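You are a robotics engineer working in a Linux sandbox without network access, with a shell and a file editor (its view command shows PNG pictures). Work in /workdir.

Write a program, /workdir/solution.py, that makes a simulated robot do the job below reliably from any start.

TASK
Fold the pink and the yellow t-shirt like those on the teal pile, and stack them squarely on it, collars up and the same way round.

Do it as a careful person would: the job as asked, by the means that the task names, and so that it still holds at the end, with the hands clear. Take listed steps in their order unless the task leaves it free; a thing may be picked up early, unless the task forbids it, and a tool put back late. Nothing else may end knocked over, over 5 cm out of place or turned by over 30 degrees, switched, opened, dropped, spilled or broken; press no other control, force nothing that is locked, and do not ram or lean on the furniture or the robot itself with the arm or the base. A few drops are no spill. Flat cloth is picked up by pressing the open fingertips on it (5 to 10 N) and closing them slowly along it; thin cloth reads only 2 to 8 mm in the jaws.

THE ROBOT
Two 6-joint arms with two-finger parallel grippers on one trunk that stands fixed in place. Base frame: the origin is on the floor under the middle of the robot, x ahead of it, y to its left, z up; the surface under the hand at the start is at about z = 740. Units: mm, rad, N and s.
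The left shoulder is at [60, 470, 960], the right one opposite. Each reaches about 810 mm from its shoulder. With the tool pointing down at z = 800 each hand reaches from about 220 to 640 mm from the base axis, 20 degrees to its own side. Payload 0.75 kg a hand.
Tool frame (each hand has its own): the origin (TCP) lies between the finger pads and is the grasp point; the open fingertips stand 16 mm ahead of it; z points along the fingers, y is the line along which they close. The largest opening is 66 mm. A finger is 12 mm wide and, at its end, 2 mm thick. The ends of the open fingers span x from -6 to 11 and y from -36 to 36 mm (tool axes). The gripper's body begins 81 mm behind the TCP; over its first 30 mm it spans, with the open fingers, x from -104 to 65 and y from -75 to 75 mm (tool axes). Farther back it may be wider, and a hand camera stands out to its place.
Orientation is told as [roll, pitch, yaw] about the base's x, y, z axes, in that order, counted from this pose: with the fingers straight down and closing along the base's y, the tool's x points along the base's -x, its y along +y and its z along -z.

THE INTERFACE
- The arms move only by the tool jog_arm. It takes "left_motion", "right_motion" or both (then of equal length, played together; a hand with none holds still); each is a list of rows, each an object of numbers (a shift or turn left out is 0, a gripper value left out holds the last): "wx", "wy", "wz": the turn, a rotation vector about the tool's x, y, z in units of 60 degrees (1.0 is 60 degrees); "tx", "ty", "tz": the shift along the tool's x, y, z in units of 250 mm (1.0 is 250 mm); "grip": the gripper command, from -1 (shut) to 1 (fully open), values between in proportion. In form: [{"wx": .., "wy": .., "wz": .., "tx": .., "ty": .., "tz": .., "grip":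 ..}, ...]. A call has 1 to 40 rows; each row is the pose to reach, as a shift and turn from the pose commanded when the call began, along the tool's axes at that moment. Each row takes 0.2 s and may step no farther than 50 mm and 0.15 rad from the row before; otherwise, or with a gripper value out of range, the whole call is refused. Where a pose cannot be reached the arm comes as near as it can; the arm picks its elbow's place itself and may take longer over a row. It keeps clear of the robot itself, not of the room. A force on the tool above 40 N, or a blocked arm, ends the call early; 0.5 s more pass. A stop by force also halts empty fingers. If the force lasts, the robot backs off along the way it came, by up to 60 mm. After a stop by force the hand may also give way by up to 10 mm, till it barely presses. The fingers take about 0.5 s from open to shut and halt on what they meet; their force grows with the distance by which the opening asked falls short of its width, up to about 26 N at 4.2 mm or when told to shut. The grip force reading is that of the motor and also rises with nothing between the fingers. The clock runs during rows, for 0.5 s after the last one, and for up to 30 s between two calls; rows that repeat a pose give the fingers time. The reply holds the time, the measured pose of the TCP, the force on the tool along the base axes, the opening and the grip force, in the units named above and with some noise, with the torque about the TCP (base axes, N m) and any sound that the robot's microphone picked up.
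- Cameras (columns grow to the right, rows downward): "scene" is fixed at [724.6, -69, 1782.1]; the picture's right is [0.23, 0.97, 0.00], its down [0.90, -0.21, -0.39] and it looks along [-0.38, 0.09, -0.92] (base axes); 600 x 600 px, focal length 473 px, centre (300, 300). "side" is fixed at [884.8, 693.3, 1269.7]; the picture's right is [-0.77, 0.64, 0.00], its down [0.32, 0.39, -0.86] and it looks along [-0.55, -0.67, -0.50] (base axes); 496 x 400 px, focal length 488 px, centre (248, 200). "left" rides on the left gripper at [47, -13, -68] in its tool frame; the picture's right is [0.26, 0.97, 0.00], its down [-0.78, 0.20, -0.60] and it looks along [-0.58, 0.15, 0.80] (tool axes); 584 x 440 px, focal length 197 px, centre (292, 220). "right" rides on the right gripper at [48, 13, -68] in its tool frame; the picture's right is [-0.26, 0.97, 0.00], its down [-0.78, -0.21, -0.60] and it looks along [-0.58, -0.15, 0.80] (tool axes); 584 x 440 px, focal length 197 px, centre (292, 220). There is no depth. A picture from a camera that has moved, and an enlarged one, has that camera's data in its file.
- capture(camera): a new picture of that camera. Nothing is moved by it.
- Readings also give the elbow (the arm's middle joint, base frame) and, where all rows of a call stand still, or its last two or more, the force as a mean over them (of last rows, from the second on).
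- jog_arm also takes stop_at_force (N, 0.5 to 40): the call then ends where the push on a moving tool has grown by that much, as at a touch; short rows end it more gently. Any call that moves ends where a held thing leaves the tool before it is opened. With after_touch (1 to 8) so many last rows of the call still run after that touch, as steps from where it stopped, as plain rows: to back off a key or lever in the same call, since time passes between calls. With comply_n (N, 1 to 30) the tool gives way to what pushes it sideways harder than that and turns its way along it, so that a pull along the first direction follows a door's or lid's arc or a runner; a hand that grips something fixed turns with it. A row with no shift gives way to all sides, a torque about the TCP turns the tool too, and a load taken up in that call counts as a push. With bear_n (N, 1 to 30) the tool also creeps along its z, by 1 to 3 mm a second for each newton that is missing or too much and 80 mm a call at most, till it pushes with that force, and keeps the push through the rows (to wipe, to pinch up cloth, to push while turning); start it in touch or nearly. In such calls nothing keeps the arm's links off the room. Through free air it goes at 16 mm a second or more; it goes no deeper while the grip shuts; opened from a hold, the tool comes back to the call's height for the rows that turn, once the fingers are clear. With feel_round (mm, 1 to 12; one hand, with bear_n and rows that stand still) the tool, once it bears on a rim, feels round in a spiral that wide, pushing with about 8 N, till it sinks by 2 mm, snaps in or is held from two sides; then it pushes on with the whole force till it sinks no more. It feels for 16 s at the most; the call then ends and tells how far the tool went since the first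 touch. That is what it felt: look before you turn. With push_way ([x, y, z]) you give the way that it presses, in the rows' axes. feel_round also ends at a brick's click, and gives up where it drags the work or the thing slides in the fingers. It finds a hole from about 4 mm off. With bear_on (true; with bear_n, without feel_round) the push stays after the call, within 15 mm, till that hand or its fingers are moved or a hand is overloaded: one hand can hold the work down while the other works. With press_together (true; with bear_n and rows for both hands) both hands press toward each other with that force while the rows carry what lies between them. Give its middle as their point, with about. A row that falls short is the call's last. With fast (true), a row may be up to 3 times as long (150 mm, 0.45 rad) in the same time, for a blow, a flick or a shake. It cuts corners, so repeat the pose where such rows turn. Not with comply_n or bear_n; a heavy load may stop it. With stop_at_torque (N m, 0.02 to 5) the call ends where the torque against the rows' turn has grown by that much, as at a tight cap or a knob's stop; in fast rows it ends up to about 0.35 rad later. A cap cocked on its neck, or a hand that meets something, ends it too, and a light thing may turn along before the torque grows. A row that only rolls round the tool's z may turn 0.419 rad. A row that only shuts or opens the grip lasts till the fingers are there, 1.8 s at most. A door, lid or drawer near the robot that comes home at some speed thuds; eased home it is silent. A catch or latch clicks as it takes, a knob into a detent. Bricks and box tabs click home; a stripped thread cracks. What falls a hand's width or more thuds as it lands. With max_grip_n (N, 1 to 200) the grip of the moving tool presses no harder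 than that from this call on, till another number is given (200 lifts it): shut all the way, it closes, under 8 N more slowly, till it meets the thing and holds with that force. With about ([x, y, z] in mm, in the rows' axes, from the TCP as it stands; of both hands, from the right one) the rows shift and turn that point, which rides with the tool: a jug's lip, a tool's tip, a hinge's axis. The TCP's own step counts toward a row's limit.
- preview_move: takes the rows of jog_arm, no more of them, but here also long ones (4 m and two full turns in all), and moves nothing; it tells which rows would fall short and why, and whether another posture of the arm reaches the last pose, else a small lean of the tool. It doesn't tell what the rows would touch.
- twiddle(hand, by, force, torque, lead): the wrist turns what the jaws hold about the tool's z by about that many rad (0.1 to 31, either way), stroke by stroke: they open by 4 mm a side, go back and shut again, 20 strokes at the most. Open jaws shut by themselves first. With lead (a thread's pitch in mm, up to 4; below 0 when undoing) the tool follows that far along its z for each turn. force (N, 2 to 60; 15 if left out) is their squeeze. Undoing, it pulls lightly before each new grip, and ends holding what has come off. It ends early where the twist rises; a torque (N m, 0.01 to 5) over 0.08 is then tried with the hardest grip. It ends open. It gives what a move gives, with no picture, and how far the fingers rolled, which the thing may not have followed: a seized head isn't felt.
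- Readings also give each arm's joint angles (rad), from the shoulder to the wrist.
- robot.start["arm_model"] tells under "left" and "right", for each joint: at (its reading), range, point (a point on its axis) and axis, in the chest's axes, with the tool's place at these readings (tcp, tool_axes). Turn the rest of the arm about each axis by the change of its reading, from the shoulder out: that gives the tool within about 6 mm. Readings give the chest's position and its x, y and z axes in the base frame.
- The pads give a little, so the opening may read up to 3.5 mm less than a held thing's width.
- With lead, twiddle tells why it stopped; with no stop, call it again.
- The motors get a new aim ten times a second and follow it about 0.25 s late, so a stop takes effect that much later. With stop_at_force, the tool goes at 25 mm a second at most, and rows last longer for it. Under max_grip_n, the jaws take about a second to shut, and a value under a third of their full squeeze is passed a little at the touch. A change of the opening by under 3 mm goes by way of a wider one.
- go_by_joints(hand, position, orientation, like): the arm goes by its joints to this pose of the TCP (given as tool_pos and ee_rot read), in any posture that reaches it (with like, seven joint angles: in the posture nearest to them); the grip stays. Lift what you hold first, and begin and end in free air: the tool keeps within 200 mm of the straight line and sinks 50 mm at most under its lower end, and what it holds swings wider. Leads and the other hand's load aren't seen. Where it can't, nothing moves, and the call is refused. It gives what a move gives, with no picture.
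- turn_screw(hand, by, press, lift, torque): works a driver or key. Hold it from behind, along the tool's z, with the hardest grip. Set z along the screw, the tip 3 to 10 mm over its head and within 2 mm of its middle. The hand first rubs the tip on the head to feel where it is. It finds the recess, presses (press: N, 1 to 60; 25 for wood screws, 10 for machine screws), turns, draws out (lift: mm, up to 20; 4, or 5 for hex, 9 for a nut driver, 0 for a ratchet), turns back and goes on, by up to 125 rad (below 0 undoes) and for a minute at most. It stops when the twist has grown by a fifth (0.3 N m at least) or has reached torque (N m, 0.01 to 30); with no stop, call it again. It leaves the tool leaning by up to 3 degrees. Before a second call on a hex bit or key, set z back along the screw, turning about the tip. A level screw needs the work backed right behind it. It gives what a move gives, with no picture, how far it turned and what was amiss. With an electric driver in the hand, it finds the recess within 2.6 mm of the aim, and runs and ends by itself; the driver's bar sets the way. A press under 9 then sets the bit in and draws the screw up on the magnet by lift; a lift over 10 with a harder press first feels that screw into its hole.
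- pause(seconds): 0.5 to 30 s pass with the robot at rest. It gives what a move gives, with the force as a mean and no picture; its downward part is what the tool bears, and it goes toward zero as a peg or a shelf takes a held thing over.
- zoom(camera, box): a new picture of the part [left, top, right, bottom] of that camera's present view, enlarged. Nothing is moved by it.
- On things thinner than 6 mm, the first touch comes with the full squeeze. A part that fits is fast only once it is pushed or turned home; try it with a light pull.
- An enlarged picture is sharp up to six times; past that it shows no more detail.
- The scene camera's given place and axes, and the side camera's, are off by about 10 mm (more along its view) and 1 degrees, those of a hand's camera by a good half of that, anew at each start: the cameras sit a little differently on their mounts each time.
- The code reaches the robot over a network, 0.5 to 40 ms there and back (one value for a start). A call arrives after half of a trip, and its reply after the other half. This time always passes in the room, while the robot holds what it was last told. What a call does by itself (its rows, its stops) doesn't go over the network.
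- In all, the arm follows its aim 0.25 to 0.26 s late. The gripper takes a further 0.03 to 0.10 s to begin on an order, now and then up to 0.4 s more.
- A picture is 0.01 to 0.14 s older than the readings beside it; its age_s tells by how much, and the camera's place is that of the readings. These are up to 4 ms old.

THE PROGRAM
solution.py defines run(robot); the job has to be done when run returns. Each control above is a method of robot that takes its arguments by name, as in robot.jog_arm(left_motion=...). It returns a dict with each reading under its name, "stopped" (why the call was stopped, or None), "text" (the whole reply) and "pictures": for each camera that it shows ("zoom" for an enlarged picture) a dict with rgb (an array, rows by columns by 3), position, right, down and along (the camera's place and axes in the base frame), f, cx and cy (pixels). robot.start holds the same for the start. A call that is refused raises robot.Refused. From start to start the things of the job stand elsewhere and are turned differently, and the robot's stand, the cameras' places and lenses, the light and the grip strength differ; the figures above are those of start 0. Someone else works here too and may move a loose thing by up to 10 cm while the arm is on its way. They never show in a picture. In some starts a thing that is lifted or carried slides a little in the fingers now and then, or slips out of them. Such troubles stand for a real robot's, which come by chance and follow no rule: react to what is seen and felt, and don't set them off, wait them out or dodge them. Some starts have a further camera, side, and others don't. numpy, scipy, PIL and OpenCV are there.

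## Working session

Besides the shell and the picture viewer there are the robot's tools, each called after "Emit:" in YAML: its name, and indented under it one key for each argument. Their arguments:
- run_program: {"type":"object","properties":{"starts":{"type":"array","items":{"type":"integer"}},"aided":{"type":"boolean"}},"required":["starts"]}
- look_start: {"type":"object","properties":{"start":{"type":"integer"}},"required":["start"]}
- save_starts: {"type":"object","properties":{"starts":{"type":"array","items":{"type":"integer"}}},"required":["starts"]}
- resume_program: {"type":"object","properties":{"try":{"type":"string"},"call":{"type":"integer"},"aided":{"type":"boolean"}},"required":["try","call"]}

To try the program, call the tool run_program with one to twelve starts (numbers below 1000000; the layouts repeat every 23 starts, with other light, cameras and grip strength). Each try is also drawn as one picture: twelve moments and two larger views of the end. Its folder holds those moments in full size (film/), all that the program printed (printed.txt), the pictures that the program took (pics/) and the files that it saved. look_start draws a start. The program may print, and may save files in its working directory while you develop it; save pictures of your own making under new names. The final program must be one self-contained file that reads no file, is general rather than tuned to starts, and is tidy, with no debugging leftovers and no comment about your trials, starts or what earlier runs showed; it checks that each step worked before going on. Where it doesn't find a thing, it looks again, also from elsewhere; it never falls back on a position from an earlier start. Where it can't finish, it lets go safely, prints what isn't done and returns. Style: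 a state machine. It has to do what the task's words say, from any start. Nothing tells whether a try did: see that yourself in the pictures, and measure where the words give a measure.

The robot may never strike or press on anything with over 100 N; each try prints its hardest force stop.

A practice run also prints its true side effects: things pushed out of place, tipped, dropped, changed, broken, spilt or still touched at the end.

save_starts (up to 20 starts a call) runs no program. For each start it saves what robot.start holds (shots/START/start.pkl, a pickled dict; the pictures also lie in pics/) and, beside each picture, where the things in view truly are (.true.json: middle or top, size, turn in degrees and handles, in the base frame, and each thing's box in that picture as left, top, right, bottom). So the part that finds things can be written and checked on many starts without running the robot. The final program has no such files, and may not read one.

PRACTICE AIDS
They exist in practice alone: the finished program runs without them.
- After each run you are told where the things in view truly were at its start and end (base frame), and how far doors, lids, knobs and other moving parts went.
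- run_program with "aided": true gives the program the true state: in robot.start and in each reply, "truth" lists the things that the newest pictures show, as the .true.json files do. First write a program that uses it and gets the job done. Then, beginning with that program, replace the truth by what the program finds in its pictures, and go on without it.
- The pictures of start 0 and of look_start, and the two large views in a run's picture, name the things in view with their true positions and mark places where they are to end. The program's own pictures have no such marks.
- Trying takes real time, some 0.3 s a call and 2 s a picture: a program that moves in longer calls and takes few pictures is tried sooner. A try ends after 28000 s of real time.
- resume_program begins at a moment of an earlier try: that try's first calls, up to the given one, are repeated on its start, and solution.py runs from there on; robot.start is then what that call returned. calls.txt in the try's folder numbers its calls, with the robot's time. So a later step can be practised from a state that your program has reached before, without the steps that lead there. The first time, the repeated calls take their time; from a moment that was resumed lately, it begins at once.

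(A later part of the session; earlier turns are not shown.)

```bash
cd /workdir && sed -n 1,520p src/c_job.py
```

```text
# ----------------------------------------------------------------- the job

NEAREST_X = 235.
FOLDED_HEIGHT = 18.
SCOOP_DEPTH = 78.           # how far from its open end a folded shirt is held
MAX_PICKS, MAX_SPREADS, MAX_RETRIES = 8, 11, 3
STROKES = (0,)
GRAZE = 0.
LOOSE, FOLDED, STACKED = range(3)


class Shirt:
    def __init__(self, colour):
        self.colour = colour
        self.stage = LOOSE
        self.hand = None        # the hand on whose side it is shaken out
        self.keeper = None      # the hand that took hold of it last
        self.by_side = False    # whether the hands hold a hem corner and the shoulder above it
        self.shift = 0.         # how far to the left it is laid down next
        self.span = 0.          # distance between the hands with the cloth taut
        self.collar = 0.        # direction in which the collar lies
        self.place = vec(0, 0)  # where it lies once it is folded
        self.visits = Counter()


class Job:
    """A state machine: each state is a method that returns the next state, or None at the end."""

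    def __init__(self, robot):
        self.arms, self.eyes = Arms(robot), Eyes(robot)
        self.shirts = [Shirt('pink'), Shirt('yellow')]
        self.edge = self.near = 0.      # x of the table's edge, and of the nearest place to work at
        self.free = None                # a bare place on the table
        self.home = self.pile = None    # the pile's own place, and its frame while it is away from there
        self.layers = ['teal']
        self.lean = vec(0, 0)           # from the pile's middle to that of its top layer
        self.given_up = False

    @property
    def shirt(self):
        """The shirt that is dealt with next."""
        return min(self.shirts, key=lambda shirt: (shirt.stage, shirt.place[1]))

    @property
    def top(self):
        return PILE_HEIGHT + FOLDED_HEIGHT * (len(self.layers) - 1)

    @property
    def ready_place(self):
        """Where a folded shirt lies to be taken up by both hands."""
        x = max(self.edge + 75, 425)
        return vec(x, min(150, crossing(x - 32) + 45))

    @property
    def stacking_place(self):
        x = max(self.edge + 75, 430)
        return vec(x, -min(190, crossing(x + 34, 58) + 45))

    def run(self, state):
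        failures = Counter()
        while state:
            try:
                failures[state], state = 0, state()
            except Mishap as mishap:
                print(f'{state.__name__}: {mishap}')
                failures[state] += 1
                state = self.recover(state, failures[state])

    def recover(self, state, failures):
        """The state to go on with after this one has failed so many times in a row."""
        shaking_out = state in (self.pick, self.trail, self.stretch, self.spread)
        if shaking_out and len(self.arms.holding()) == 1 and self.shirt.visits['trail'] < MAX_RETRIES:
            return self.trail
        self.put_down()
        if shaking_out:
            return self.plan
        if state in (self.first_side, self.second_side, self.halve):
            return state if failures < MAX_RETRIES else self.plan
        if state in (self.smooth, self.flip):
            return self.swing if state == self.smooth else self.inspect
        if failures < MAX_RETRIES:
            return state
        if state in (self.calibrate, self.make_room):
            return self.plan
        self.given_up = True
        return self.report if state in (self.survey, self.return_pile) else self.plan

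    def plan(self):
        """Choose the next part of the job."""
        stage = self.shirt.stage
        if stage == FOLDED and not self.given_up:
            return self.bring if self.pile else self.fetch_pile
        if self.pile:
            return self.return_pile
        return self.pick if stage == LOOSE and not self.given_up else self.report

    def report(self):
        for shirt in self.shirts:
            if shirt.stage != STACKED:
                print(f"not done: the {shirt.colour} shirt is not {'stacked' if shirt.stage else 'folded and stacked'}")
        if self.pile:
            print('not done: the pile is not back in its place')

    # ------------------------------------------------------------ helpers

    def lift_hands(self, held):
        """Raise both hands; those that hold nothing open first and then go aside."""
        aim, empty = self.arms.aim, [h for h in HANDS if h not in held]
        self.arms.move(Leg({h: aim[h].shifted(z=3) for h in empty}, 0., rows=3),
                       Leg({h: at(h, aim[h].tip[:2], max(180, aim[h].tip[2] - TABLE_Z)) for h in HANDS}), aside(*empty))

    def put_down(self):
        """Lay down what the hands hold, open them and clear the table."""
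        arms = self.arms
        for _ in range(MAX_RETRIES):
            try:
                held = arms.holding()
                self.lift_hands(held)
                if held:
                    ys = {h: 110 * SIDE[h] * (len(held) - 1) + 90 * bool(self.pile) for h in held}
                    arms.move(Leg({h: at(h, (self.near + 170, ys[h]), 480) for h in held}),
                              Leg({h: at(h, (self.near + 70, ys[h]), 30) for h in held}))
                    arms.release(*held)
                return
            except Mishap as mishap:
                print(f'put_down: {mishap}')

    def see(self, colour=None, height=4.):
        colour, arms = colour or self.shirt.colour, self.arms
        patch = self.eyes.look(colour, height)
        if patch is None and len(arms.holding()) < 2:
            arms.move(parked(*(h for h in HANDS if not arms.holds(h))))
            patch = self.eyes.look(colour, height)
        if patch is None:
            raise Mishap(f'no {colour} cloth is in view')
        return patch

    def pinch(self, patch, wishes, opening=.1, top=0.):
        """Pinch cloth that lies at the height top; wishes gives (point, heading, tilt) for each hand."""
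        arms, push = self.arms, 1.
        for attempt in range(MAX_RETRIES):
            grip, touching, poses = opening + .15 * attempt, {}, {}
            for hand, (point, *posture) in wishes.items():
                jaw = at(hand, point, top, *posture).axes[:2, 1] * 16.5 * (grip + 1)
                point = patch.inside(point, 8 + 3 * attempt, jaw)
                if overreach(hand, point) > 25:
                    raise Mishap(f'the cloth at {point.round()} is beyond the {hand} hand')
                touching[hand], poses[hand] = (pressing(hand, point, top, share, *posture) for share in (.1, push))
            if not attempt:
                arms.move(Leg(raised(touching, 90), grip, step=110), Leg(raised(touching, 45)))
                if not arms.holding():
                    self.eyes.require_unmoved(patch)
            reopen = [Leg({h: arms.aim[h].shifted(z=12) for h in wishes}, grip, rows=2)] if attempt else []
            try:
                arms.move(*reopen, Leg(raised(touching, 22)), Leg(touching), Leg(poses), Leg(raised(poses, -1), SHUT))
                push += .1
            except Mishap:
                push -= .2
                continue
            least = TWO_LAYERS if attempt < MAX_RETRIES - 1 else HELD_WIDTH
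            wishes = {h: wish for h, wish in wishes.items() if arms.reply[f'{h}_gripper_width'] < least}
            if not wishes:
                return
        raise Mishap('the fingers did not catch the cloth')

    def pinch_both(self, patch, wishes, opening=.1):
        """Pinch with both hands or with neither, so that the cloth stays as it lies."""
        try:
            self.pinch(patch, wishes, opening)
        except Mishap:
            if self.arms.holding():
                self.arms.let_go(*self.arms.holding())
            raise

    def laying_x(self, margin):
        """Where the hands end when they lay the shirt down, so that its far side stays in reach."""
        return self.near + margin - np.interp(self.near, [350, 420], [0, 35])

    def lay(self, ends, hang, end_height=6.):
        """Let the shirt, which hangs this long, touch down far out and draw it toward the robot up to ends."""
        def both(x, height, step=70.):
            return Leg({h: at(h, (x, ends[h][1]), height) for h in HANDS}, step=step)

        end = ends[LEFT][0]
        out = min(end + hang + 60, *(farthest_x(h, ends[h][1], hang + 30) for h in HANDS))
        self.arms.move(both(out - 80, hang + 20), both(out, hang + 50), rest(3), both(out, hang + 20),
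                       both(end + 55, end_height + 65, 55),
                       Leg({h: at(h, ends[h], end_height, radial(h, ends[h]) / 2) for h in HANDS}, step=40))
        self.arms.require_hold(*HANDS)

    def slide(self, hand, patch, start, goal, top, heading):
        """Press the open fingertips on a thing this high and draw it along."""
        def above(xy, height, **leg):
            return Leg(raised({hand: at(hand, xy, top, heading, 25)}, height), OPEN, **leg)

        def on(xy, **leg):
            return Leg({hand: pressing(hand, xy, top - 8, 1, heading, 25)}, step=30, **leg)

        arms = self.arms
        arms.move(above(start, 110, step=110), above(start, 45, rows=2))
        self.eyes.require_unmoved(patch)
        arms.move(above(start, 0, rows=2), on(start, rows=2))
        began = arms.measured(hand).tip[:2]
        arms.move(*map(on, np.linspace(start, goal, 4)[1:]))
        arms.move(on(goal + np.clip(goal - start - (arms.measured(hand).tip[:2] - began), -45, 45)))
        end = arms.measured(hand).tip[:2]
        arms.move(above(end, 20, rows=2), above(end, 120), parked(hand))

    def slide_pile(self, goal, tolerance):
        """Slide the pile until its top layer lies at the goal; gives that layer's frame."""
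        def in_reach(xy):
            return xy - max(0, overreach(RIGHT, xy) + 8) * toward(radial(RIGHT, xy))

        for _ in range(5):
            patch = self.see(self.layers[-1], self.top - 3)
            frame = self.eyes.pile(patch)
            start = end = frame.origin
            if norm(goal - start) < tolerance:
                return frame
            if norm(in_reach(goal) - in_reach(start)) < 70:
                end = goal
            elif overreach(RIGHT, start) > 15:
                end = in_reach(start) - 10 * toward(radial(RIGHT, start))
            else:
                end = in_reach(start + 1.04 * (goal - start))
            offset = max(in_reach(start) - start, in_reach(end) - end, key=norm)
            self.slide(RIGHT, patch, start + offset, end + offset, self.top - 6 * (len(self.layers) - 1), 20)
        raise Mishap('the pile does not slide into place')

    # ------------------------------------------------------------ getting ready

    def survey(self):
        """Find the table's edge, the shirts and a free place between them."""
        self.arms.move(parked(*HANDS))
        self.edge = self.eyes.survey_table()
        self.near = max(self.edge, 250)
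        spans = {shirt: self.see(shirt.colour).outline[:, 1] for shirt in self.shirts}
        left, right = self.shirts = sorted(spans, key=lambda shirt: -spans[shirt].mean())
        left.hand, right.hand = HANDS
        self.free = vec(max(self.edge + 80, 410), np.clip((spans[left].min() + spans[right].max()) / 2, -50, 50))
        return self.calibrate

    def feel_table(self, poses):
        """Lower the shut fingers step by step until the table holds them; gives each hand's reading there."""
        arms, touches = self.arms, {}
        arms.move(Leg(raised(poses, 70), SHUT, step=110), Leg(raised(poses, 22), rows=2))
        for height in range(15, -42, -7):
            before = {h: arms.measured(h).tip[2] for h in poses if h not in touches}
            if before:
                arms.move(Leg({h: poses[h].shifted(z=height) for h in before}))
                touches.update({h: arms.read(h) for h in before if before[h] - arms.measured(h).tip[2] < 2.5
                                and arms.reply[f'{h}_contact_force'][2] > 5})
        arms.move(Leg(raised(poses, 70)))
        return touches.items()

    def calibrate(self):
        """Show the fingertips to the camera and touch the table, to learn the errors of the joints and the camera."""
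        arms, eyes, (x, y) = self.arms, self.eyes, self.free
        sightings, touches = [], []
        for roll, places in ((-90, [(620, 320, 45), (x + 70, 215, 5)]),
                             (90, [(x + 40, 300, -90), (690, 110, -55), (x + 20, 75, -95)])):
            arms.move(aside(*HANDS))
            for out, across, heading in places:
                arms.move(Leg({h: at(h, (out, across * SIDE[h]), 170, heading * SIDE[h], 80, roll * SIDE[h])
                               for h in HANDS}, SHUT, step=110), rest(1))
                picture = eyes.zoom((out, 0), 2.5 * across + 330)
                sightings += [(h, arms.read(h), picture, eyes.fingertip(picture, arms.read(h))) for h in HANDS]
        sightings = [sighting for sighting in sightings if sighting[3] is not None]
        arms.move(Leg({h: at(h, (x, y + 130 * SIDE[h]), 200) for h in HANDS}, step=110))
        for out, across, heading, tilt in ((0, 110, -45, -10), (0, 70, -90, 45), (60, 80, -40, 40), (50, 110, 5, 30)):
            touches += self.feel_table({h: at(h, (x + out, y + across * SIDE[h]), 0, heading * SIDE[h], tilt)
                                        for h in HANDS})
        arms.move(aside(*HANDS), parked(*HANDS))
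        offsets, eyes.error = fit_errors(sightings, touches)
        arms.set_offsets(offsets)
        self.edge = eyes.survey_table()
        self.near = max(self.edge, 250)
        return self.make_room

    def make_room(self):
        """Slide the waiting shirt outward, off the part of the table that folding needs."""
        waiting = self.shirts[1]
        patch, side = self.see(waiting.colour, 15), SIDE[waiting.hand]
        lack = np.interp(self.near, [300, 440], [320, 390]) - (side * patch.outline[:, 1]).min()
        if lack > 20:
            start = patch.middle - vec(0, 30 * side)
            self.slide(waiting.hand, patch, start, start + vec(0, side * lack), 14, 0)
        return self.plan

    # ------------------------------------------------------------ shaking out

    def pick(self):
        """Pinch the tip of cloth that sticks out most."""
        shirt = self.shirt
        shirt.visits = Counter(pick=shirt.visits['pick'] + 1)
        if shirt.visits['pick'] > MAX_PICKS:
            self.given_up = True
            return self.plan
        patch = self.see(height=8)
        for hand in shirt.hand, OTHER[shirt.hand]:
            outline = patch.edges[(patch.edges[:, 0] > max(self.edge, 205)) & (overreach(hand, patch.edges) < 0)]
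            if len(outline):
                tip = outline[norm(outline - patch.middle).argmax()]
                self.pinch(patch, {hand: (patch.inside(tip, 14),)}, .4)
                return self.trail
        self.arms.move(parked(*HANDS))
        raise Mishap('no part of the shirt is seen in reach')

    def trail(self):
        """Hang the shirt from one hand, trail it on the table and pinch its far end with the other."""
        arms, shirt = self.arms, self.shirt
        shirt.visits['trail'] += 1
        if not arms.holding() or shirt.visits['trail'] > MAX_RETRIES:
            raise Mishap('no good hold was found')
        hand = arms.holding()[0]
        other, side = OTHER[hand], SIDE[hand]
        x, y = np.clip(self.edge + 130, 370, 545), -110 * side
        way, height = (np.interp(x, [450, 545], [570, 530]), 35) if hand == shirt.hand else (470, 100)
        self.lift_hands([hand])
        arms.move(Leg({hand: at(hand, (x - 30, y + 250 * side), 530)}, step=90), Leg({hand: at(hand, (x, y), 525)}),
                  rest(4), Leg({hand: at(hand, (x, y + 70 * side), 445)}, step=50),
                  Leg({hand: at(hand, (max(x, self.edge + 130), y + way * side), height, -45 * side, 20)}, step=60))
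        arms.require_hold(hand)
        patch = self.see(height=8)
        outline = patch.edges[(patch.edges[:, 0] > max(self.edge, NEAREST_X)) & (overreach(other, patch.edges) < 15)]
        if not len(outline):
            raise Mishap('the trailing end is out of reach')
        self.pinch(patch, {other: (outline[norm(outline - arms.aim[hand].tip[:2]).argmax()],)}, .15)
        shirt.keeper, shirt.by_side, shirt.shift = other, False, 0.
        return self.stretch

    def stretch(self):
        """Draw the hands apart until the cloth is taut, to learn how far apart they hold it."""
        arms, shirt = self.arms, self.shirt
        asked, lift = 335 if shirt.by_side else 300, [Leg(raised(arms.aim, 90))]
        while True:
            arms.move(*lift, Leg({h: at(h, (self.near / 2 + 350, SIDE[h] * asked / 2), 360, -30 * SIDE[h], 50)
                                  for h in HANDS}, rows=2, step=80), rest(1))
            if len(arms.holding()) == 1:
                return self.trail
            arms.require_hold(*HANDS)
            shirt.span = norm(arms.measured(LEFT).tip - arms.measured(RIGHT).tip)
            if asked - shirt.span > 30 or asked > 520:
                shirt.visits['lay'] = 0
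                return self.spread
            asked, lift = shirt.span + 66, []

    def next_hold(self, patch):
        """Which hand shifts to which point, whether the shirt is then held by one side, and where to lay it next."""
        shirt, aim, hem, sleeve = self.shirt, self.arms.aim, patch.far_hem(), patch.far_sleeve()
        if hem:
            hand = OTHER[shirt.hand]
            lack = 95 - crossing(aim[hand].tip[0] + 240)
            return hand, hem.point(427, 155 * SIDE[hand]), False, -SIDE[hand] * np.clip(lack, 0, 150)
        if sleeve:
            return LEFT if sleeve.axes[:, 1].sum() < 0 else RIGHT, sleeve.point(55, 148), True, 0.
        corner = patch.far_corner()
        if corner is not None and shirt.span > 440:
            return min(HANDS, key=lambda h: norm(corner - aim[h].tip[:2]) - 40 * (h == shirt.keeper)), corner, True, 0.
        outline = patch.edges if len(patch.edges) else patch.outline
        return OTHER[shirt.keeper], outline[outline[:, 0].argmax()], False, 0.

    def spread(self):
        """Lay the shirt out and shift one hand, until it lies open with a side seam toward the robot."""
        arms, shirt = self.arms, self.shirt
        shirt.visits.update(['spread', 'lay'])
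        if shirt.visits['spread'] > MAX_SPREADS:
            raise Mishap('no side of the shirt was found')
        hang = 370 if shirt.by_side else np.interp(shirt.span, [380, 440], [420, 330])
        self.lay({h: vec(self.laying_x(25), shirt.shift + SIDE[h] * max(110, shirt.span / 2 - 11)) for h in HANDS},
                 hang, 12)
        patch = self.see()
        frame, fits = patch.far_side()
        flat = fits[0] > .8 and fits[1] > .6 and abs(wrap(frame.angle - 90, 180)) < 27
        if patch.area > 72000 and (flat or shirt.by_side and (patch.far_sleeve() or patch.area > 95000)):
            arms.release(*HANDS)
            return self.first_side
        hand, point, by_side, shift = self.next_hold(patch)
        point = patch.inside(point, 14)
        lack = 25 - crossing(point[0]) - SIDE[hand] * point[1]
        nearer = np.clip(shirt.shift + SIDE[hand] * .8 * lack, -170, 170)
        if overreach(hand, point) > 12 and shirt.visits['lay'] < 3 and abs(nearer - shirt.shift) > 20:
            shirt.shift = nearer
            arms.move(Leg(raised(arms.aim, 90)))
            return self.spread
        arms.let_go(hand)
        if overreach(hand, point) > 25 or norm(point - arms.aim[OTHER[hand]].tip[:2]) < 190:
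            return self.trail
        self.pinch(patch, {hand: (point,)})
        shirt.keeper, shirt.by_side, shirt.shift = hand, by_side, shift
        return self.stretch

    # ------------------------------------------------------------ folding

    def pinch_far_side(self, patch, points, opening):
        points = dict(zip(HANDS, sorted(points, key=lambda point: -point[1])))
        self.pinch_both(patch, {h: (points[h], radial(h, points[h]) / 3) for h in HANDS}, opening)

    def first_side(self):
        """Turn the shirt over until it lies flat and face up, then once more with one side folded in."""
        arms, shirt, patch = self.arms, self.shirt, self.see()
        (frame, fits), sleeve = patch.far_side(), patch.far_sleeve()
        shirt.visits['turn'] += 1
        flat = min(fits[:2]) > .75 and (fits[2] > .6 or shirt.visits['turn'] > 2) and patch.area > 100000
        if flat and patch.print_share(frame, (75, 215), (-25, 60)) > .02:
            shoulder = frame.point(np.clip(patch.extent(frame, 0, 108)[0], 15, 70) + 14, 108)
            hem = frame.point(np.clip(patch.extent(frame, 0, 106)[1], 390, 445) - 14, 106)
            self.pinch_far_side(patch, (shoulder, hem), .15)
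            span = norm(arms.measured(LEFT).tip - arms.measured(RIGHT).tip)
            y = (np.interp(self.near, [300, 440], [165, 95]) - 185) * np.sign(frame.axes[0, 1])
            arms.move(Leg(raised(arms.aim, 60)))
            arms.require_hold(*HANDS)
            self.lay({h: vec(self.laying_x(45), y + SIDE[h] * (span / 2 - 3)) for h in HANDS}, 350)
            arms.release(*HANDS)
            return self.second_side
        if min(fits[:2]) < .6:
            frame = sleeve
        if frame is None or patch.area < 65000 or shirt.visits['turn'] > 6:
            return self.plan
        shoulder = (sleeve if sleeve and sleeve.hand == frame.hand else frame).point(50, 132)
        self.pinch_far_side(patch, (shoulder, patch.outline[frame.local(patch.outline).sum(1).argmax()]), .1)
        shirt.by_side, shirt.shift = True, 20 * np.sign(frame.axes[0, 1])
        return self.stretch

    def second_side(self):
        """Fold the far side and its sleeve in."""
        arms, patch = self.arms, self.see()
        frame, fits = patch.far_side()
        folds = [patch.extent(frame, 1, down)[0] for down in (70, 220, 380)]
        if min(fits[:2]) < .6 or min(folds) < -125 or max(folds) > -58 or np.ptp(folds) > 35:
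            return self.first_side
        local = frame.local(patch.outline)
        cuff = patch.outline[np.where(np.abs(local[:, 0] - 120) < 55, local[:, 1], 0).argmax()]
        at_hem = LEFT if frame.axes[0, 1] > 0 else RIGHT
        starts = {at_hem: frame.point(np.clip(patch.extent(frame, 0, 138)[1], 390, 445) - 14, 148),
                  OTHER[at_hem]: patch.inside(cuff, 14)}
        for h in HANDS:
            starts[h][0] = min(starts[h][0], farthest_x(h, starts[h][1], 0) + 8)
        self.pinch_both(patch, {h: (starts[h],) for h in HANDS})
        starts = {h: arms.measured(h).tip[:2] for h in HANDS}
        ways = {h: np.interp(frame.local(starts[h])[1], [120, 140, 250], [60, 100, 245]) for h in HANDS}
        arms.move(*(Leg({h: at(h, starts[h] - frame.axes[1] * ways[h] * (2 * k + 1 - np.cos(np.pi * k)) / 4,
                               .4 * ways[h] * np.sin(np.pi * k) + 12 * k) for h in HANDS}, step=45)
                    for k in np.linspace(0, 1, 9)[1:]))
        arms.release(*HANDS)
        self.shirt.collar = frame.angle + 180
        return self.halve

    def halve(self):
        """Fold the hem over onto the shoulders."""
        arms, shirt, patch = self.arms, self.shirt, self.see(height=8)
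        frame, length, width = patch.box(shirt.collar + 180)
        if not (370 < length < 470 and 150 < width < 220):
            return self.plan
        far = LEFT if frame.axes[0, 1] > 0 else RIGHT
        near, side = OTHER[far], SIDE[far]
        frame = frame._replace(hand=-side)
        low, high = patch.extent(frame, 1, length / 2 - 25)
        across = {near: low + 18, far: high - 18}
        posture = {near: (75 * side, 46), far: (-70 * side, 30)}
        corners = {h: frame.point(patch.extent(frame, 0, across[h])[1] - 16, across[h]) for h in HANDS}
        self.pinch_both(patch, {h: (corners[h], *posture[h]) for h in HANDS}, .3)

        def hem_at(along, height):
            return Leg({h: at(h, frame.point(along, .92 * across[h]), height, *posture[h]) for h in HANDS}, step=45)

        drawn = (min(195, crossing(corners[near][0], 230) - 5) - side * frame.origin[1])
        arms.move(Leg(raised(arms.aim, 50)), hem_at(drawn - 15, 150), hem_at(drawn, 230))
        arms.require_hold(*HANDS)
        collar = np.percentile(frame.local(self.see().outline)[:, 0], 1)
        arms.move(*(hem_at(collar + 250 - 152 * np.sin(a), 180 * np.cos(a) + 20 * np.sin(a))
                    for a in np.radians([0, 20, 40, 60, 75, 90])))
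        arms.require_hold(*HANDS)
        arms.release(*HANDS)
        return self.smooth

    def smooth(self):
        """Hold the fold down with one hand and stroke the hem flat with the other."""
        frame, length, _ = self.see(height=12).box(self.shirt.collar)
        hand = LEFT if frame.axes[0, 1] > 0 else RIGHT
        other, side = OTHER[hand], SIDE[hand]

        def stroking(along, across, height):
            return {hand: at(hand, frame.point(along - length / 2, across), height, -75 * side, 35)}

        for across in STROKES:
            holding = {other: at(other, frame.point(22 - length / 2, across / 2), 0, 75 * side, 45)}
            self.arms.move(Leg({**raised(holding, 90), **stroking(110, across, 100)}, OPEN, step=110),
                           Leg({**holding, **stroking(90, across, 22)}, step=30),
                           Leg(stroking(length + 35, across, 18), step=25),
                           Leg({**raised(holding, 90), **stroking(length + 55, across, 100)}))
        self.arms.move(aside(*HANDS))
        return self.swing

    def swing(self):
        """Turn the folded shirt with two fingertips until it lies ready, its open end toward the robot."""
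        shirt, patch = self.shirt, self.see(height=12)
        frame, length, width = patch.box(shirt.collar)
        shirt.visits['swing'] += 1
        if not (165 < length < 255 and 150 < width < 225) or shirt.visits['swing'] > 5:
            shirt.stage = LOOSE
            return self.plan
        shirt.collar, turn, way = frame.angle, 1.07 * wrap(180 - frame.angle), self.ready_place - frame.origin
        more_to_fold = any(other.stage == LOOSE for other in self.shirts if other is not shirt)
        if abs(turn) < 10 + 10 * more_to_fold and (norm(way) < 30 or more_to_fold):
            shirt.visits['swing'] = 0
            if more_to_fold:
                return self.set_aside
            shirt.stage, shirt.place = FOLDED, frame.origin
            return self.scoop if self.pile else self.plan
        first = frame.angle + 45 + 90 * round((45 - turn / 2 - frame.angle) / 90) if abs(turn) > 40 else 90 - turn / 2

        def tips(k):
            spoke = (78 if abs(turn) > 40 else 68) * toward(first + k * turn)
            return {h: at(h, frame.origin + k * (way + 10 * unit(way)) + SIDE[h] * spoke, -8, -70 * SIDE[h], 38)
                    for h in HANDS}

        self.arms.move(Leg(raised(tips(0), 100), SHUT, step=110), Leg(raised(tips(0), 55)))
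        self.eyes.require_unmoved(patch)
        self.arms.move(Leg(tips(0), rows=3), *(Leg(tips(k), step=30) for k in np.linspace(0, 1, 7)[1:]),
```

```bash
cd /workdir && sed -n 520,620p src/c_job.py; cat dev/shim.py dev/h1.py dev/b.sh dev/l.sh dev/g.py
```

```text
        self.arms.move(Leg(tips(0), rows=3), *(Leg(tips(k), step=30) for k in np.linspace(0, 1, 7)[1:]),
                       Leg(raised(tips(1), 100)), aside(*HANDS))
        shirt.collar = 180.
        return self.swing

    def set_aside(self):
        """Slide the first folded shirt out of the way of the second."""
        shirt, patch = self.shirt, self.see(height=12)
        goal = vec(max(self.ready_place[0], self.edge + 105), self.ready_place[1] + 350)
        self.slide(LEFT, patch, patch.middle, goal, 7, -20)
        shirt.stage, shirt.place = FOLDED, goal
        return self.plan

    # ------------------------------------------------------------ stacking

    def fetch_pile(self):
        """Slide the pile to where both hands reach it."""
        self.arms.move(parked(*HANDS))
        if self.home is None:
            self.home = self.eyes.pile(self.see('teal', PILE_HEIGHT - 3)).origin
        self.pile = Frame(self.home, 0)
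        top = self.slide_pile(self.stacking_place + self.lean, 22)
        self.pile = Frame(top.origin - self.lean, top.angle)
        return self.plan

    def bring(self):
        """Slide a folded shirt that was set aside back to the pile."""
        patch = self.see(height=12)
        if norm(patch.middle - self.ready_place) > 70:
            self.slide(LEFT, patch, patch.middle, self.ready_place, 7, -20)
        return self.swing

    def scoop(self):
        """Slip a finger under each side of the folded shirt and shut the hands."""
        arms, patch = self.arms, self.see(height=12)
        frame, length, width = patch.box(0)
        along, half = SCOOP_DEPTH - length / 2, width / 2
        outside = max(half, *np.abs(patch.extent(frame, 1, along, 14))) + 13
        arms.move(sides(frame, along, outside + 45, 170, 20, 90, grip=.85, step=100),
                  sides(frame, along, outside, 70, 52, 90, 60))
        self.eyes.require_unmoved(patch)
        arms.move(sides(frame, along, outside, 20, 52, 90, 60), sides(frame, along, outside, -6, 52, 90, 60, rows=3))
        held_up = {h: arms.measured(h).tcp[2] - arms.aim[h].tcp[2] + GRAZE for h in HANDS}

        def grazing(across):
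            return {h: pose.shifted(z=held_up[h]) for h, pose in sides(frame, along, across, -6, 52, 90, 60).poses.items()}

        try:
            arms.move(Leg(grazing(outside)), Leg(grazing(half - 34), step=10), Leg(grazing(half - 33), SHUT))
            if min(arms.reply[f'{h}_gripper_width'] for h in HANDS) < 3:
                raise Mishap('the fingers did not get under the shirt')
        except Mishap:
            arms.move(Leg(raised(arms.aim, 3), .85), Leg(raised(grazing(outside + 10), 8), step=20))
            raise
        self.shirt.span = width - 76
        return self.flip

    def flip(self):
        """Roll the hands over, so that the shirt comes down on the pile face up, its fold first."""
        arms, pile, top, half = self.arms, self.pile, self.top, self.shirt.span / 2
        here = Frame((arms.aim[LEFT].tip[:2] + arms.aim[RIGHT].tip[:2]) / 2, 0)
        end = PILE_LENGTH / 2 - SCOOP_DEPTH + 4
        try:
            arms.move(sides(here, 0, half, 50, 75, 90), sides(here, 20, half, 110, 85, 120),
                      sides(here, 40, half, 190, 85, 170), sides(pile, end - 155, half, top + 170, 85, 180), rest(2))
            arms.require_hold(*HANDS)
            arms.move(*(sides(pile, end - back, half, top + height, tilt, roll, step=35) for back, height, tilt, roll
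                        in ((155, 130, 85, 195), (85, 112, 82, 225), (28, 66, 77, 255), (0, 16, 68, 270))))
        finally:
            self.withdraw()
        return self.inspect

    def withdraw(self):
        """Open the rolled hands, draw them out sideways and roll them back."""
        arms = self.arms
        tips = np.array([arms.aim[h].tip - vec(0, 0, TABLE_Z) for h in HANDS])
        here, half, height = Frame(tips[:, :2].mean(0), self.pile.angle), norm(tips[0] - tips[1]) / 2, tips[:, 2].mean()
        out = {h: arms.aim[h].shifted(*(55 * SIDE[h] * here.axes[1]), 9) for h in HANDS}
        arms.move(Leg(raised(arms.aim, 1), AJAR), Leg(out, step=20),
                  *(sides(here, 0, half + 130, height + 170, 60, roll, step=100) for roll in (220, 110)), parked(*HANDS))

    def inspect(self):
        """See whether the shirt lies squarely on the pile."""
        shirt, patch = self.shirt, self.see(height=self.top + 10)
        frame, length, width = patch.box(self.pile.angle)
        shirt.stage, self.lean = STACKED, self.eyes.pile(patch).origin - self.pile.origin
        self.layers.append(shirt.colour)
        return self.plan

    def return_pile(self):
        """Slide the pile back to where it was."""
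        self.arms.move(parked(*HANDS))
        self.slide_pile(self.home + self.lean, 18)
        self.pile = None
        return self.plan


def run(robot):
    job = Job(robot)
    job.run(job.survey)


# ===== dev shim
import pickle, glob, time, traceback, functools
np.set_printoptions(precision=0, suppress=True, linewidth=200)
def log(*a):
    with open('log.txt', 'a') as f: f.write(' '.join(map(str, a)) + '\n')
class Proxy:
    def __init__(s, r): s.r, s.n, s.start, s.Refused, s.t, s.truth = r, 0, r.start, r.Refused, 0, None
    def __getattr__(s, k):
        def f(**kw):
            o = getattr(s.r, k)(**kw); s.n += 1; s.t = o.get('t', s.t); s.truth = o.get('truth') or s.truth; return o
        return f
G = {'state': '', 'hist': [], 'k': 0}
def _wrap(cls, name, after):
    f = getattr(cls, name)
    @functools.wraps(f)
    def g(s, *a, **k):
        o = f(s, *a, **k); after(s, o, *a, **k); return o
    setattr(cls, name, g)
_move = Arms.move
def move(s, *legs):
    try: _move(s, *legs)
    finally:
        L = s.reply; ex = [l for l in L['text'].split('\n') if not l.startswith(('t:', 'left_', 'right_', 'chest')) and l and 'joints allow' not in l and 'stops so far' not in l]
        log(f"  mv#{s.robot.n} t{L['t']}", *[f"{h[0]}:{s.measured(h).tip-vec(0,0,740)} e{s.measured(h).tcp-s.aim[h].tcp} Fz{L[h+'_contact_force'][2]:.0f} w{L[h+'_gripper_width']}" for h in HANDS], L['stopped'] or '', (ex, [L[h+'_joint angles'] for h in HANDS]) if ex else '')
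Arms.move = move
def _save(s, o, picture, colour, height):
    G['view'] = (picture, height, 0, o)
_wrap(Eyes, 'patch', _save)
def _look(s, o, colour, height=4.):
    if o is None: return
    G['k'] += 1; G['name'] = f"v{G['k']:02d}_{s.robot.n}_{G['state']}"; p, h, off, _ = G['view']
    G['im'] = from_above(p, h)[..., ::-1].copy(); G['mid'] = (o.outline.min(0) + o.outline.max(0)) / 2; _flush()
    pickle.dump(dict(picture={k: v for k, v in p.items() if k != 'rgb'}, png=cv2.imencode('.png', p['rgb'])[1], height=h, offset=off, tone=s.tone, brightness=s.brightness, colour=colour), open(G['name'] + '.pkl', 'wb'))
def _flush():
    r, c = cells(G['mid']); im = np.pad(G['im'], ((170, 170), (170, 170), (0, 0)))
    cv2.imwrite(G['name'] + '.jpg', im[r:r + 340, c:c + 340].transpose(1, 0, 2)[::-1, ::-1])
def _px(p): return tuple(int(v) for v in cells(p)[::-1])
def _poly(P): cv2.polylines(G['im'], [np.array([_px(p) for p in P])], True, (255, 0, 0), 1); _flush()
_wrap(Eyes, 'look', _look)
def _fs(s, o):
    log('  fit', o[0].point(213, 0), f'{o[0].angle:.0f}', '/'.join('%.0f' % (100 * v) for v in o[1]), f'A{s.area/1000:.0f} p{s.print_share(o[0], (75, 215), (-25, 60)):.2f}', *[round(s.extent(o[0], 1, d)[0]) for d in (70, 220, 380)])
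    if min(o[1][:2]) > .4:
        for l in SIDE_LINES: cv2.polylines(G['im'], [np.array([_px(p) for p in o[0].point(*l.T)])], False, (255, 0, 0), 1)
    _flush()
_wrap(Patch, 'far_side', _fs)
def _bx(s, o, a):
    log('  box', o.frame.origin, f'{o.frame.angle:.0f} {o.length:.0f}x{o.width:.0f} ext', np.ptp(o.frame.local(s.outline), axis=0)); _poly([o.frame.point(i * o.length / 2, j * o.width / 2) for i, j in ((1, 1), (1, -1), (-1, -1), (-1, 1))])
_wrap(Patch, 'box', _bx)
_wrap(Eyes, 'pile', lambda s, o, *a: o and (log('  pile', o.origin, round(o.angle, 1)), _poly([o.point(i * 106, j * 90) for i, j in ((1, 1), (1, -1), (-1, -1), (-1, 1))])))
_pinch = Job.pinch
def pinch(s, patch, wishes, *a, **k):
    for w in wishes.values(): cv2.circle(G['im'], _px(w[0]), 4, (255, 0, 0), -1)
    _flush(); log('  pinch', {h: w[0] for h, w in wishes.items()}); return _pinch(s, patch, wishes, *a, **k)
Job.pinch = pinch
def _state(name):
    f = getattr(Job, name)
    @functools.wraps(f)
    def g(s):
        r = s.arms.robot; G['state'] = name; log(f'STATE {name} call {r.n} t {r.t}' + (f' span {s.shirt.span:.0f}' if name in ('walk','spread') else f' edge {s.edge:.0f}' if name=='make_room' else ''))
        d = {k: v for k, v in vars(s).items() if k not in ('arms', 'eyes')}
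        G['hist'].append(dict(n=r.n, t=s.arms.reply['t'], k=G['k'], state=name, job=enc(d), aim=enc(s.arms.aim), sent=enc(s.arms.sent), offsets=s.arms.offsets, eyes={k: v for k, v in vars(s.eyes).items() if k not in ('robot', 'whole')}, pos=[s.arms.reply[h + '_tool_pos'] for h in HANDS]))
        pickle.dump(G['hist'], open('state.pkl', 'wb'))
        if STOP(s, name): return None
        return f(s)
    setattr(Job, name, g)
def enc(o):
    if isinstance(o, Shirt): return ('@Shirt', enc(vars(o)))
    if isinstance(o, (Pose, Frame, Box)): return ('@' + type(o).__name__, [enc(v) for v in o])
    if type(o) is dict: return {k: enc(v) for k, v in o.items()}
    return [enc(v) for v in o] if type(o) is list else o
def dec(o):
    if type(o) is tuple and isinstance(o[0], str) and o[0][0] == '@':
        if o[0] != '@Shirt': return globals()[o[0][1:]](*dec(o[1]))
        s = Shirt(''); vars(s).update(dec(o[1])); return s
    if type(o) is dict: return {k: dec(v) for k, v in o.items()}
    return [dec(v) for v in o] if type(o) is list else o
STOP = lambda job, name: False
SETUP = lambda job: None
def run(robot):
    try:
        for n, f in list(vars(Job).items()):
            if callable(f) and not hasattr(f, '__wrapped__') and f.__code__.co_argcount == 1 and n not in ('put_down', 'withdraw') and not n.startswith('_'): _state(n)
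        r = Proxy(robot); resumed = 'left_tool_pos' not in r.start or r.start['t'] > 1
        if resumed: r.start = {**robot.pause(seconds=.5), 'pictures': robot.capture(camera='scene')['pictures']}
        job = Job(r); state = 'survey'
        if resumed:
            H = [h for f in sorted(glob.glob('/workdir/runs/*/state.pkl')) for h in pickle.load(open(f, 'rb'))]
            h = min(H, key=lambda h: round(abs(h['t'] + .6 - r.start['t']) + norm(np.array(h['pos']) - [r.start[k + '_tool_pos'] for k in HANDS]).sum(), 1))
            vars(job).update(dec(h['job'])); job.arms.aim = dec(h['aim']); job.arms.sent = dec(h['sent']); job.arms.offsets = h['offsets']; vars(job.eyes).update(h['eyes']); state = h['state']; r.n = h['n'] + 2; G['k'] = h['k']
        job.run(getattr(job, SETUP(job) or state)); log('END', r.t)
    except Exception as e:
        log(traceback.format_exc())
print = log
_fe = fit_errors
def fit_errors(S, T):
    pickle.dump(([(h, tuple(q), {k: v for k, v in p.items() if k != 'rgb'}, u) for h, q, p, u in S], [(h, tuple(q)) for h, q in T]), open('cal.pkl', 'wb'))
    o, e = _fe(S, T); f = lambda a: ','.join('%.1f' % v for v in a); g = lambda a: ','.join('%.0f' % v for v in a)
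    log('  cal', f(o[LEFT]), f(o[RIGHT]), f(e))
    log('  res', g(norm(pixel(remounted(p, e), with_joints_turned(h, q, o[h]).tip) - u) * 900 / p['f'] for h, q, p, u in S), g(with_joints_turned(h, q, o[h]).lowest - 740 for h, q in T))
    return o, e

def side(job, P, size=420):
    r = job.arms.robot
    if 'side' not in G:
        try: G['side'] = r.capture(camera='side')['pictures']['side']
        except Exception: G['side'] = None
    p = G['side']
    if p is None: return
    u, v = pixel(p, vec(*P)); H, W = p['rgb'].shape[:2]; k = min(size / 2 * p['f'] / norm(vec(*P) - p['position']), H / 2); u = np.clip(u, k, W - k); v = np.clip(v, k, H - k)
    im = r.zoom(camera='side', box=[int(u - k), int(v - k), int(u + k), int(v + k)])['pictures']['zoom']['rgb']; G['k'] += 1
    cv2.imwrite(f"v{G['k']:02d}_{r.n}_side{G['state']}.jpg", cv2.resize(im[..., ::-1], (340, 340), interpolation=cv2.INTER_AREA))
def STOP(job,name):
    global STROKES,GRAZE
    if name=='make_room' and not G.get('rev'):
        k=int(abs(job.eyes.error[0])*1000); G['rev']=True; STROKES=((0,),(-42,42))[k//2%2]; GRAZE=(0,-2)[k//4%2]; log('  var',len(STROKES),GRAZE)
        if k%2: job.shirts.reverse()
    if name=='plan': del job.shirts[1:]
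    if name=='flip': side(job,(*job.ready_place,780))
    if name=='inspect': side(job,(*job.pile.origin,790),330)
    return job.arms.robot.t>(150 if name=='pick' else 200 if name in('trail','stretch') else 300)
#!/bin/bash
# build dev solution: src + shim + stdin
cd /workdir; cat src/a_motion.py src/b_vision.py src/c_job.py dev/shim.py - > solution.py; python3 -m py_compile solution.py
#!/bin/bash
# compact logs of runs; env X = extra exclude regex, I = include regex
for d in "$@"; do echo -n "${d#runs/}: "; grep -v "mv#" $d/log.txt | grep -vE "${X:-pinch \{}" | grep -E "${I:-.}" | sed -E 's/STATE ([a-z_]+) call ([0-9]+) t ([0-9]+)[.0-9]*/\U\1\E \2\/\3s/; s/np.float64//g; s/ +/ /g; s/\. / /g; s/\.\]/]/g' | cut -c1-${W:-130} | tr '\n' ';'; echo; done
"""g.py W COLS dirs... : tiles v*.jpg (env F regex filter, N max per dir, C crop px, ROW=1 one row per dir)"""
import sys,glob,os,re,cv2,numpy as np
w,cols=int(sys.argv[1]),int(sys.argv[2]); ims=[]; E=os.environ; c=int(E.get('C',0))
for d in sys.argv[3:]:
    fs=[f for f in sorted(glob.glob(d+'/v*.jpg')) if re.search(E.get('F','.'),os.path.basename(f))]
    n=int(E.get('N',99)); fs=fs[int(E.get('K',0)):]; fs=fs[:n] if n>0 else fs[n:]
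    for f in fs:
        im=cv2.imread(f); im=cv2.resize(im[c:340-c,c:340-c],(w,w),interpolation=cv2.INTER_AREA if w<340-2*c else cv2.INTER_CUBIC)
        cv2.putText(im,d.split('start')[-1]+' '+os.path.basename(f)[4:-4],(2,12),0,.42,(0,0,200),1); ims.append(im)
    if 'N' in E: ims+=[np.zeros((w,w,3),np.uint8)]*(abs(n)-len(fs))
ims+=[np.zeros((w,w,3),np.uint8)]*(-len(ims)%cols)
cv2.imwrite('/workdir/view/t.png',np.vstack([np.hstack(ims[i:i+cols]) for i in range(0,len(ims),cols)]))
```

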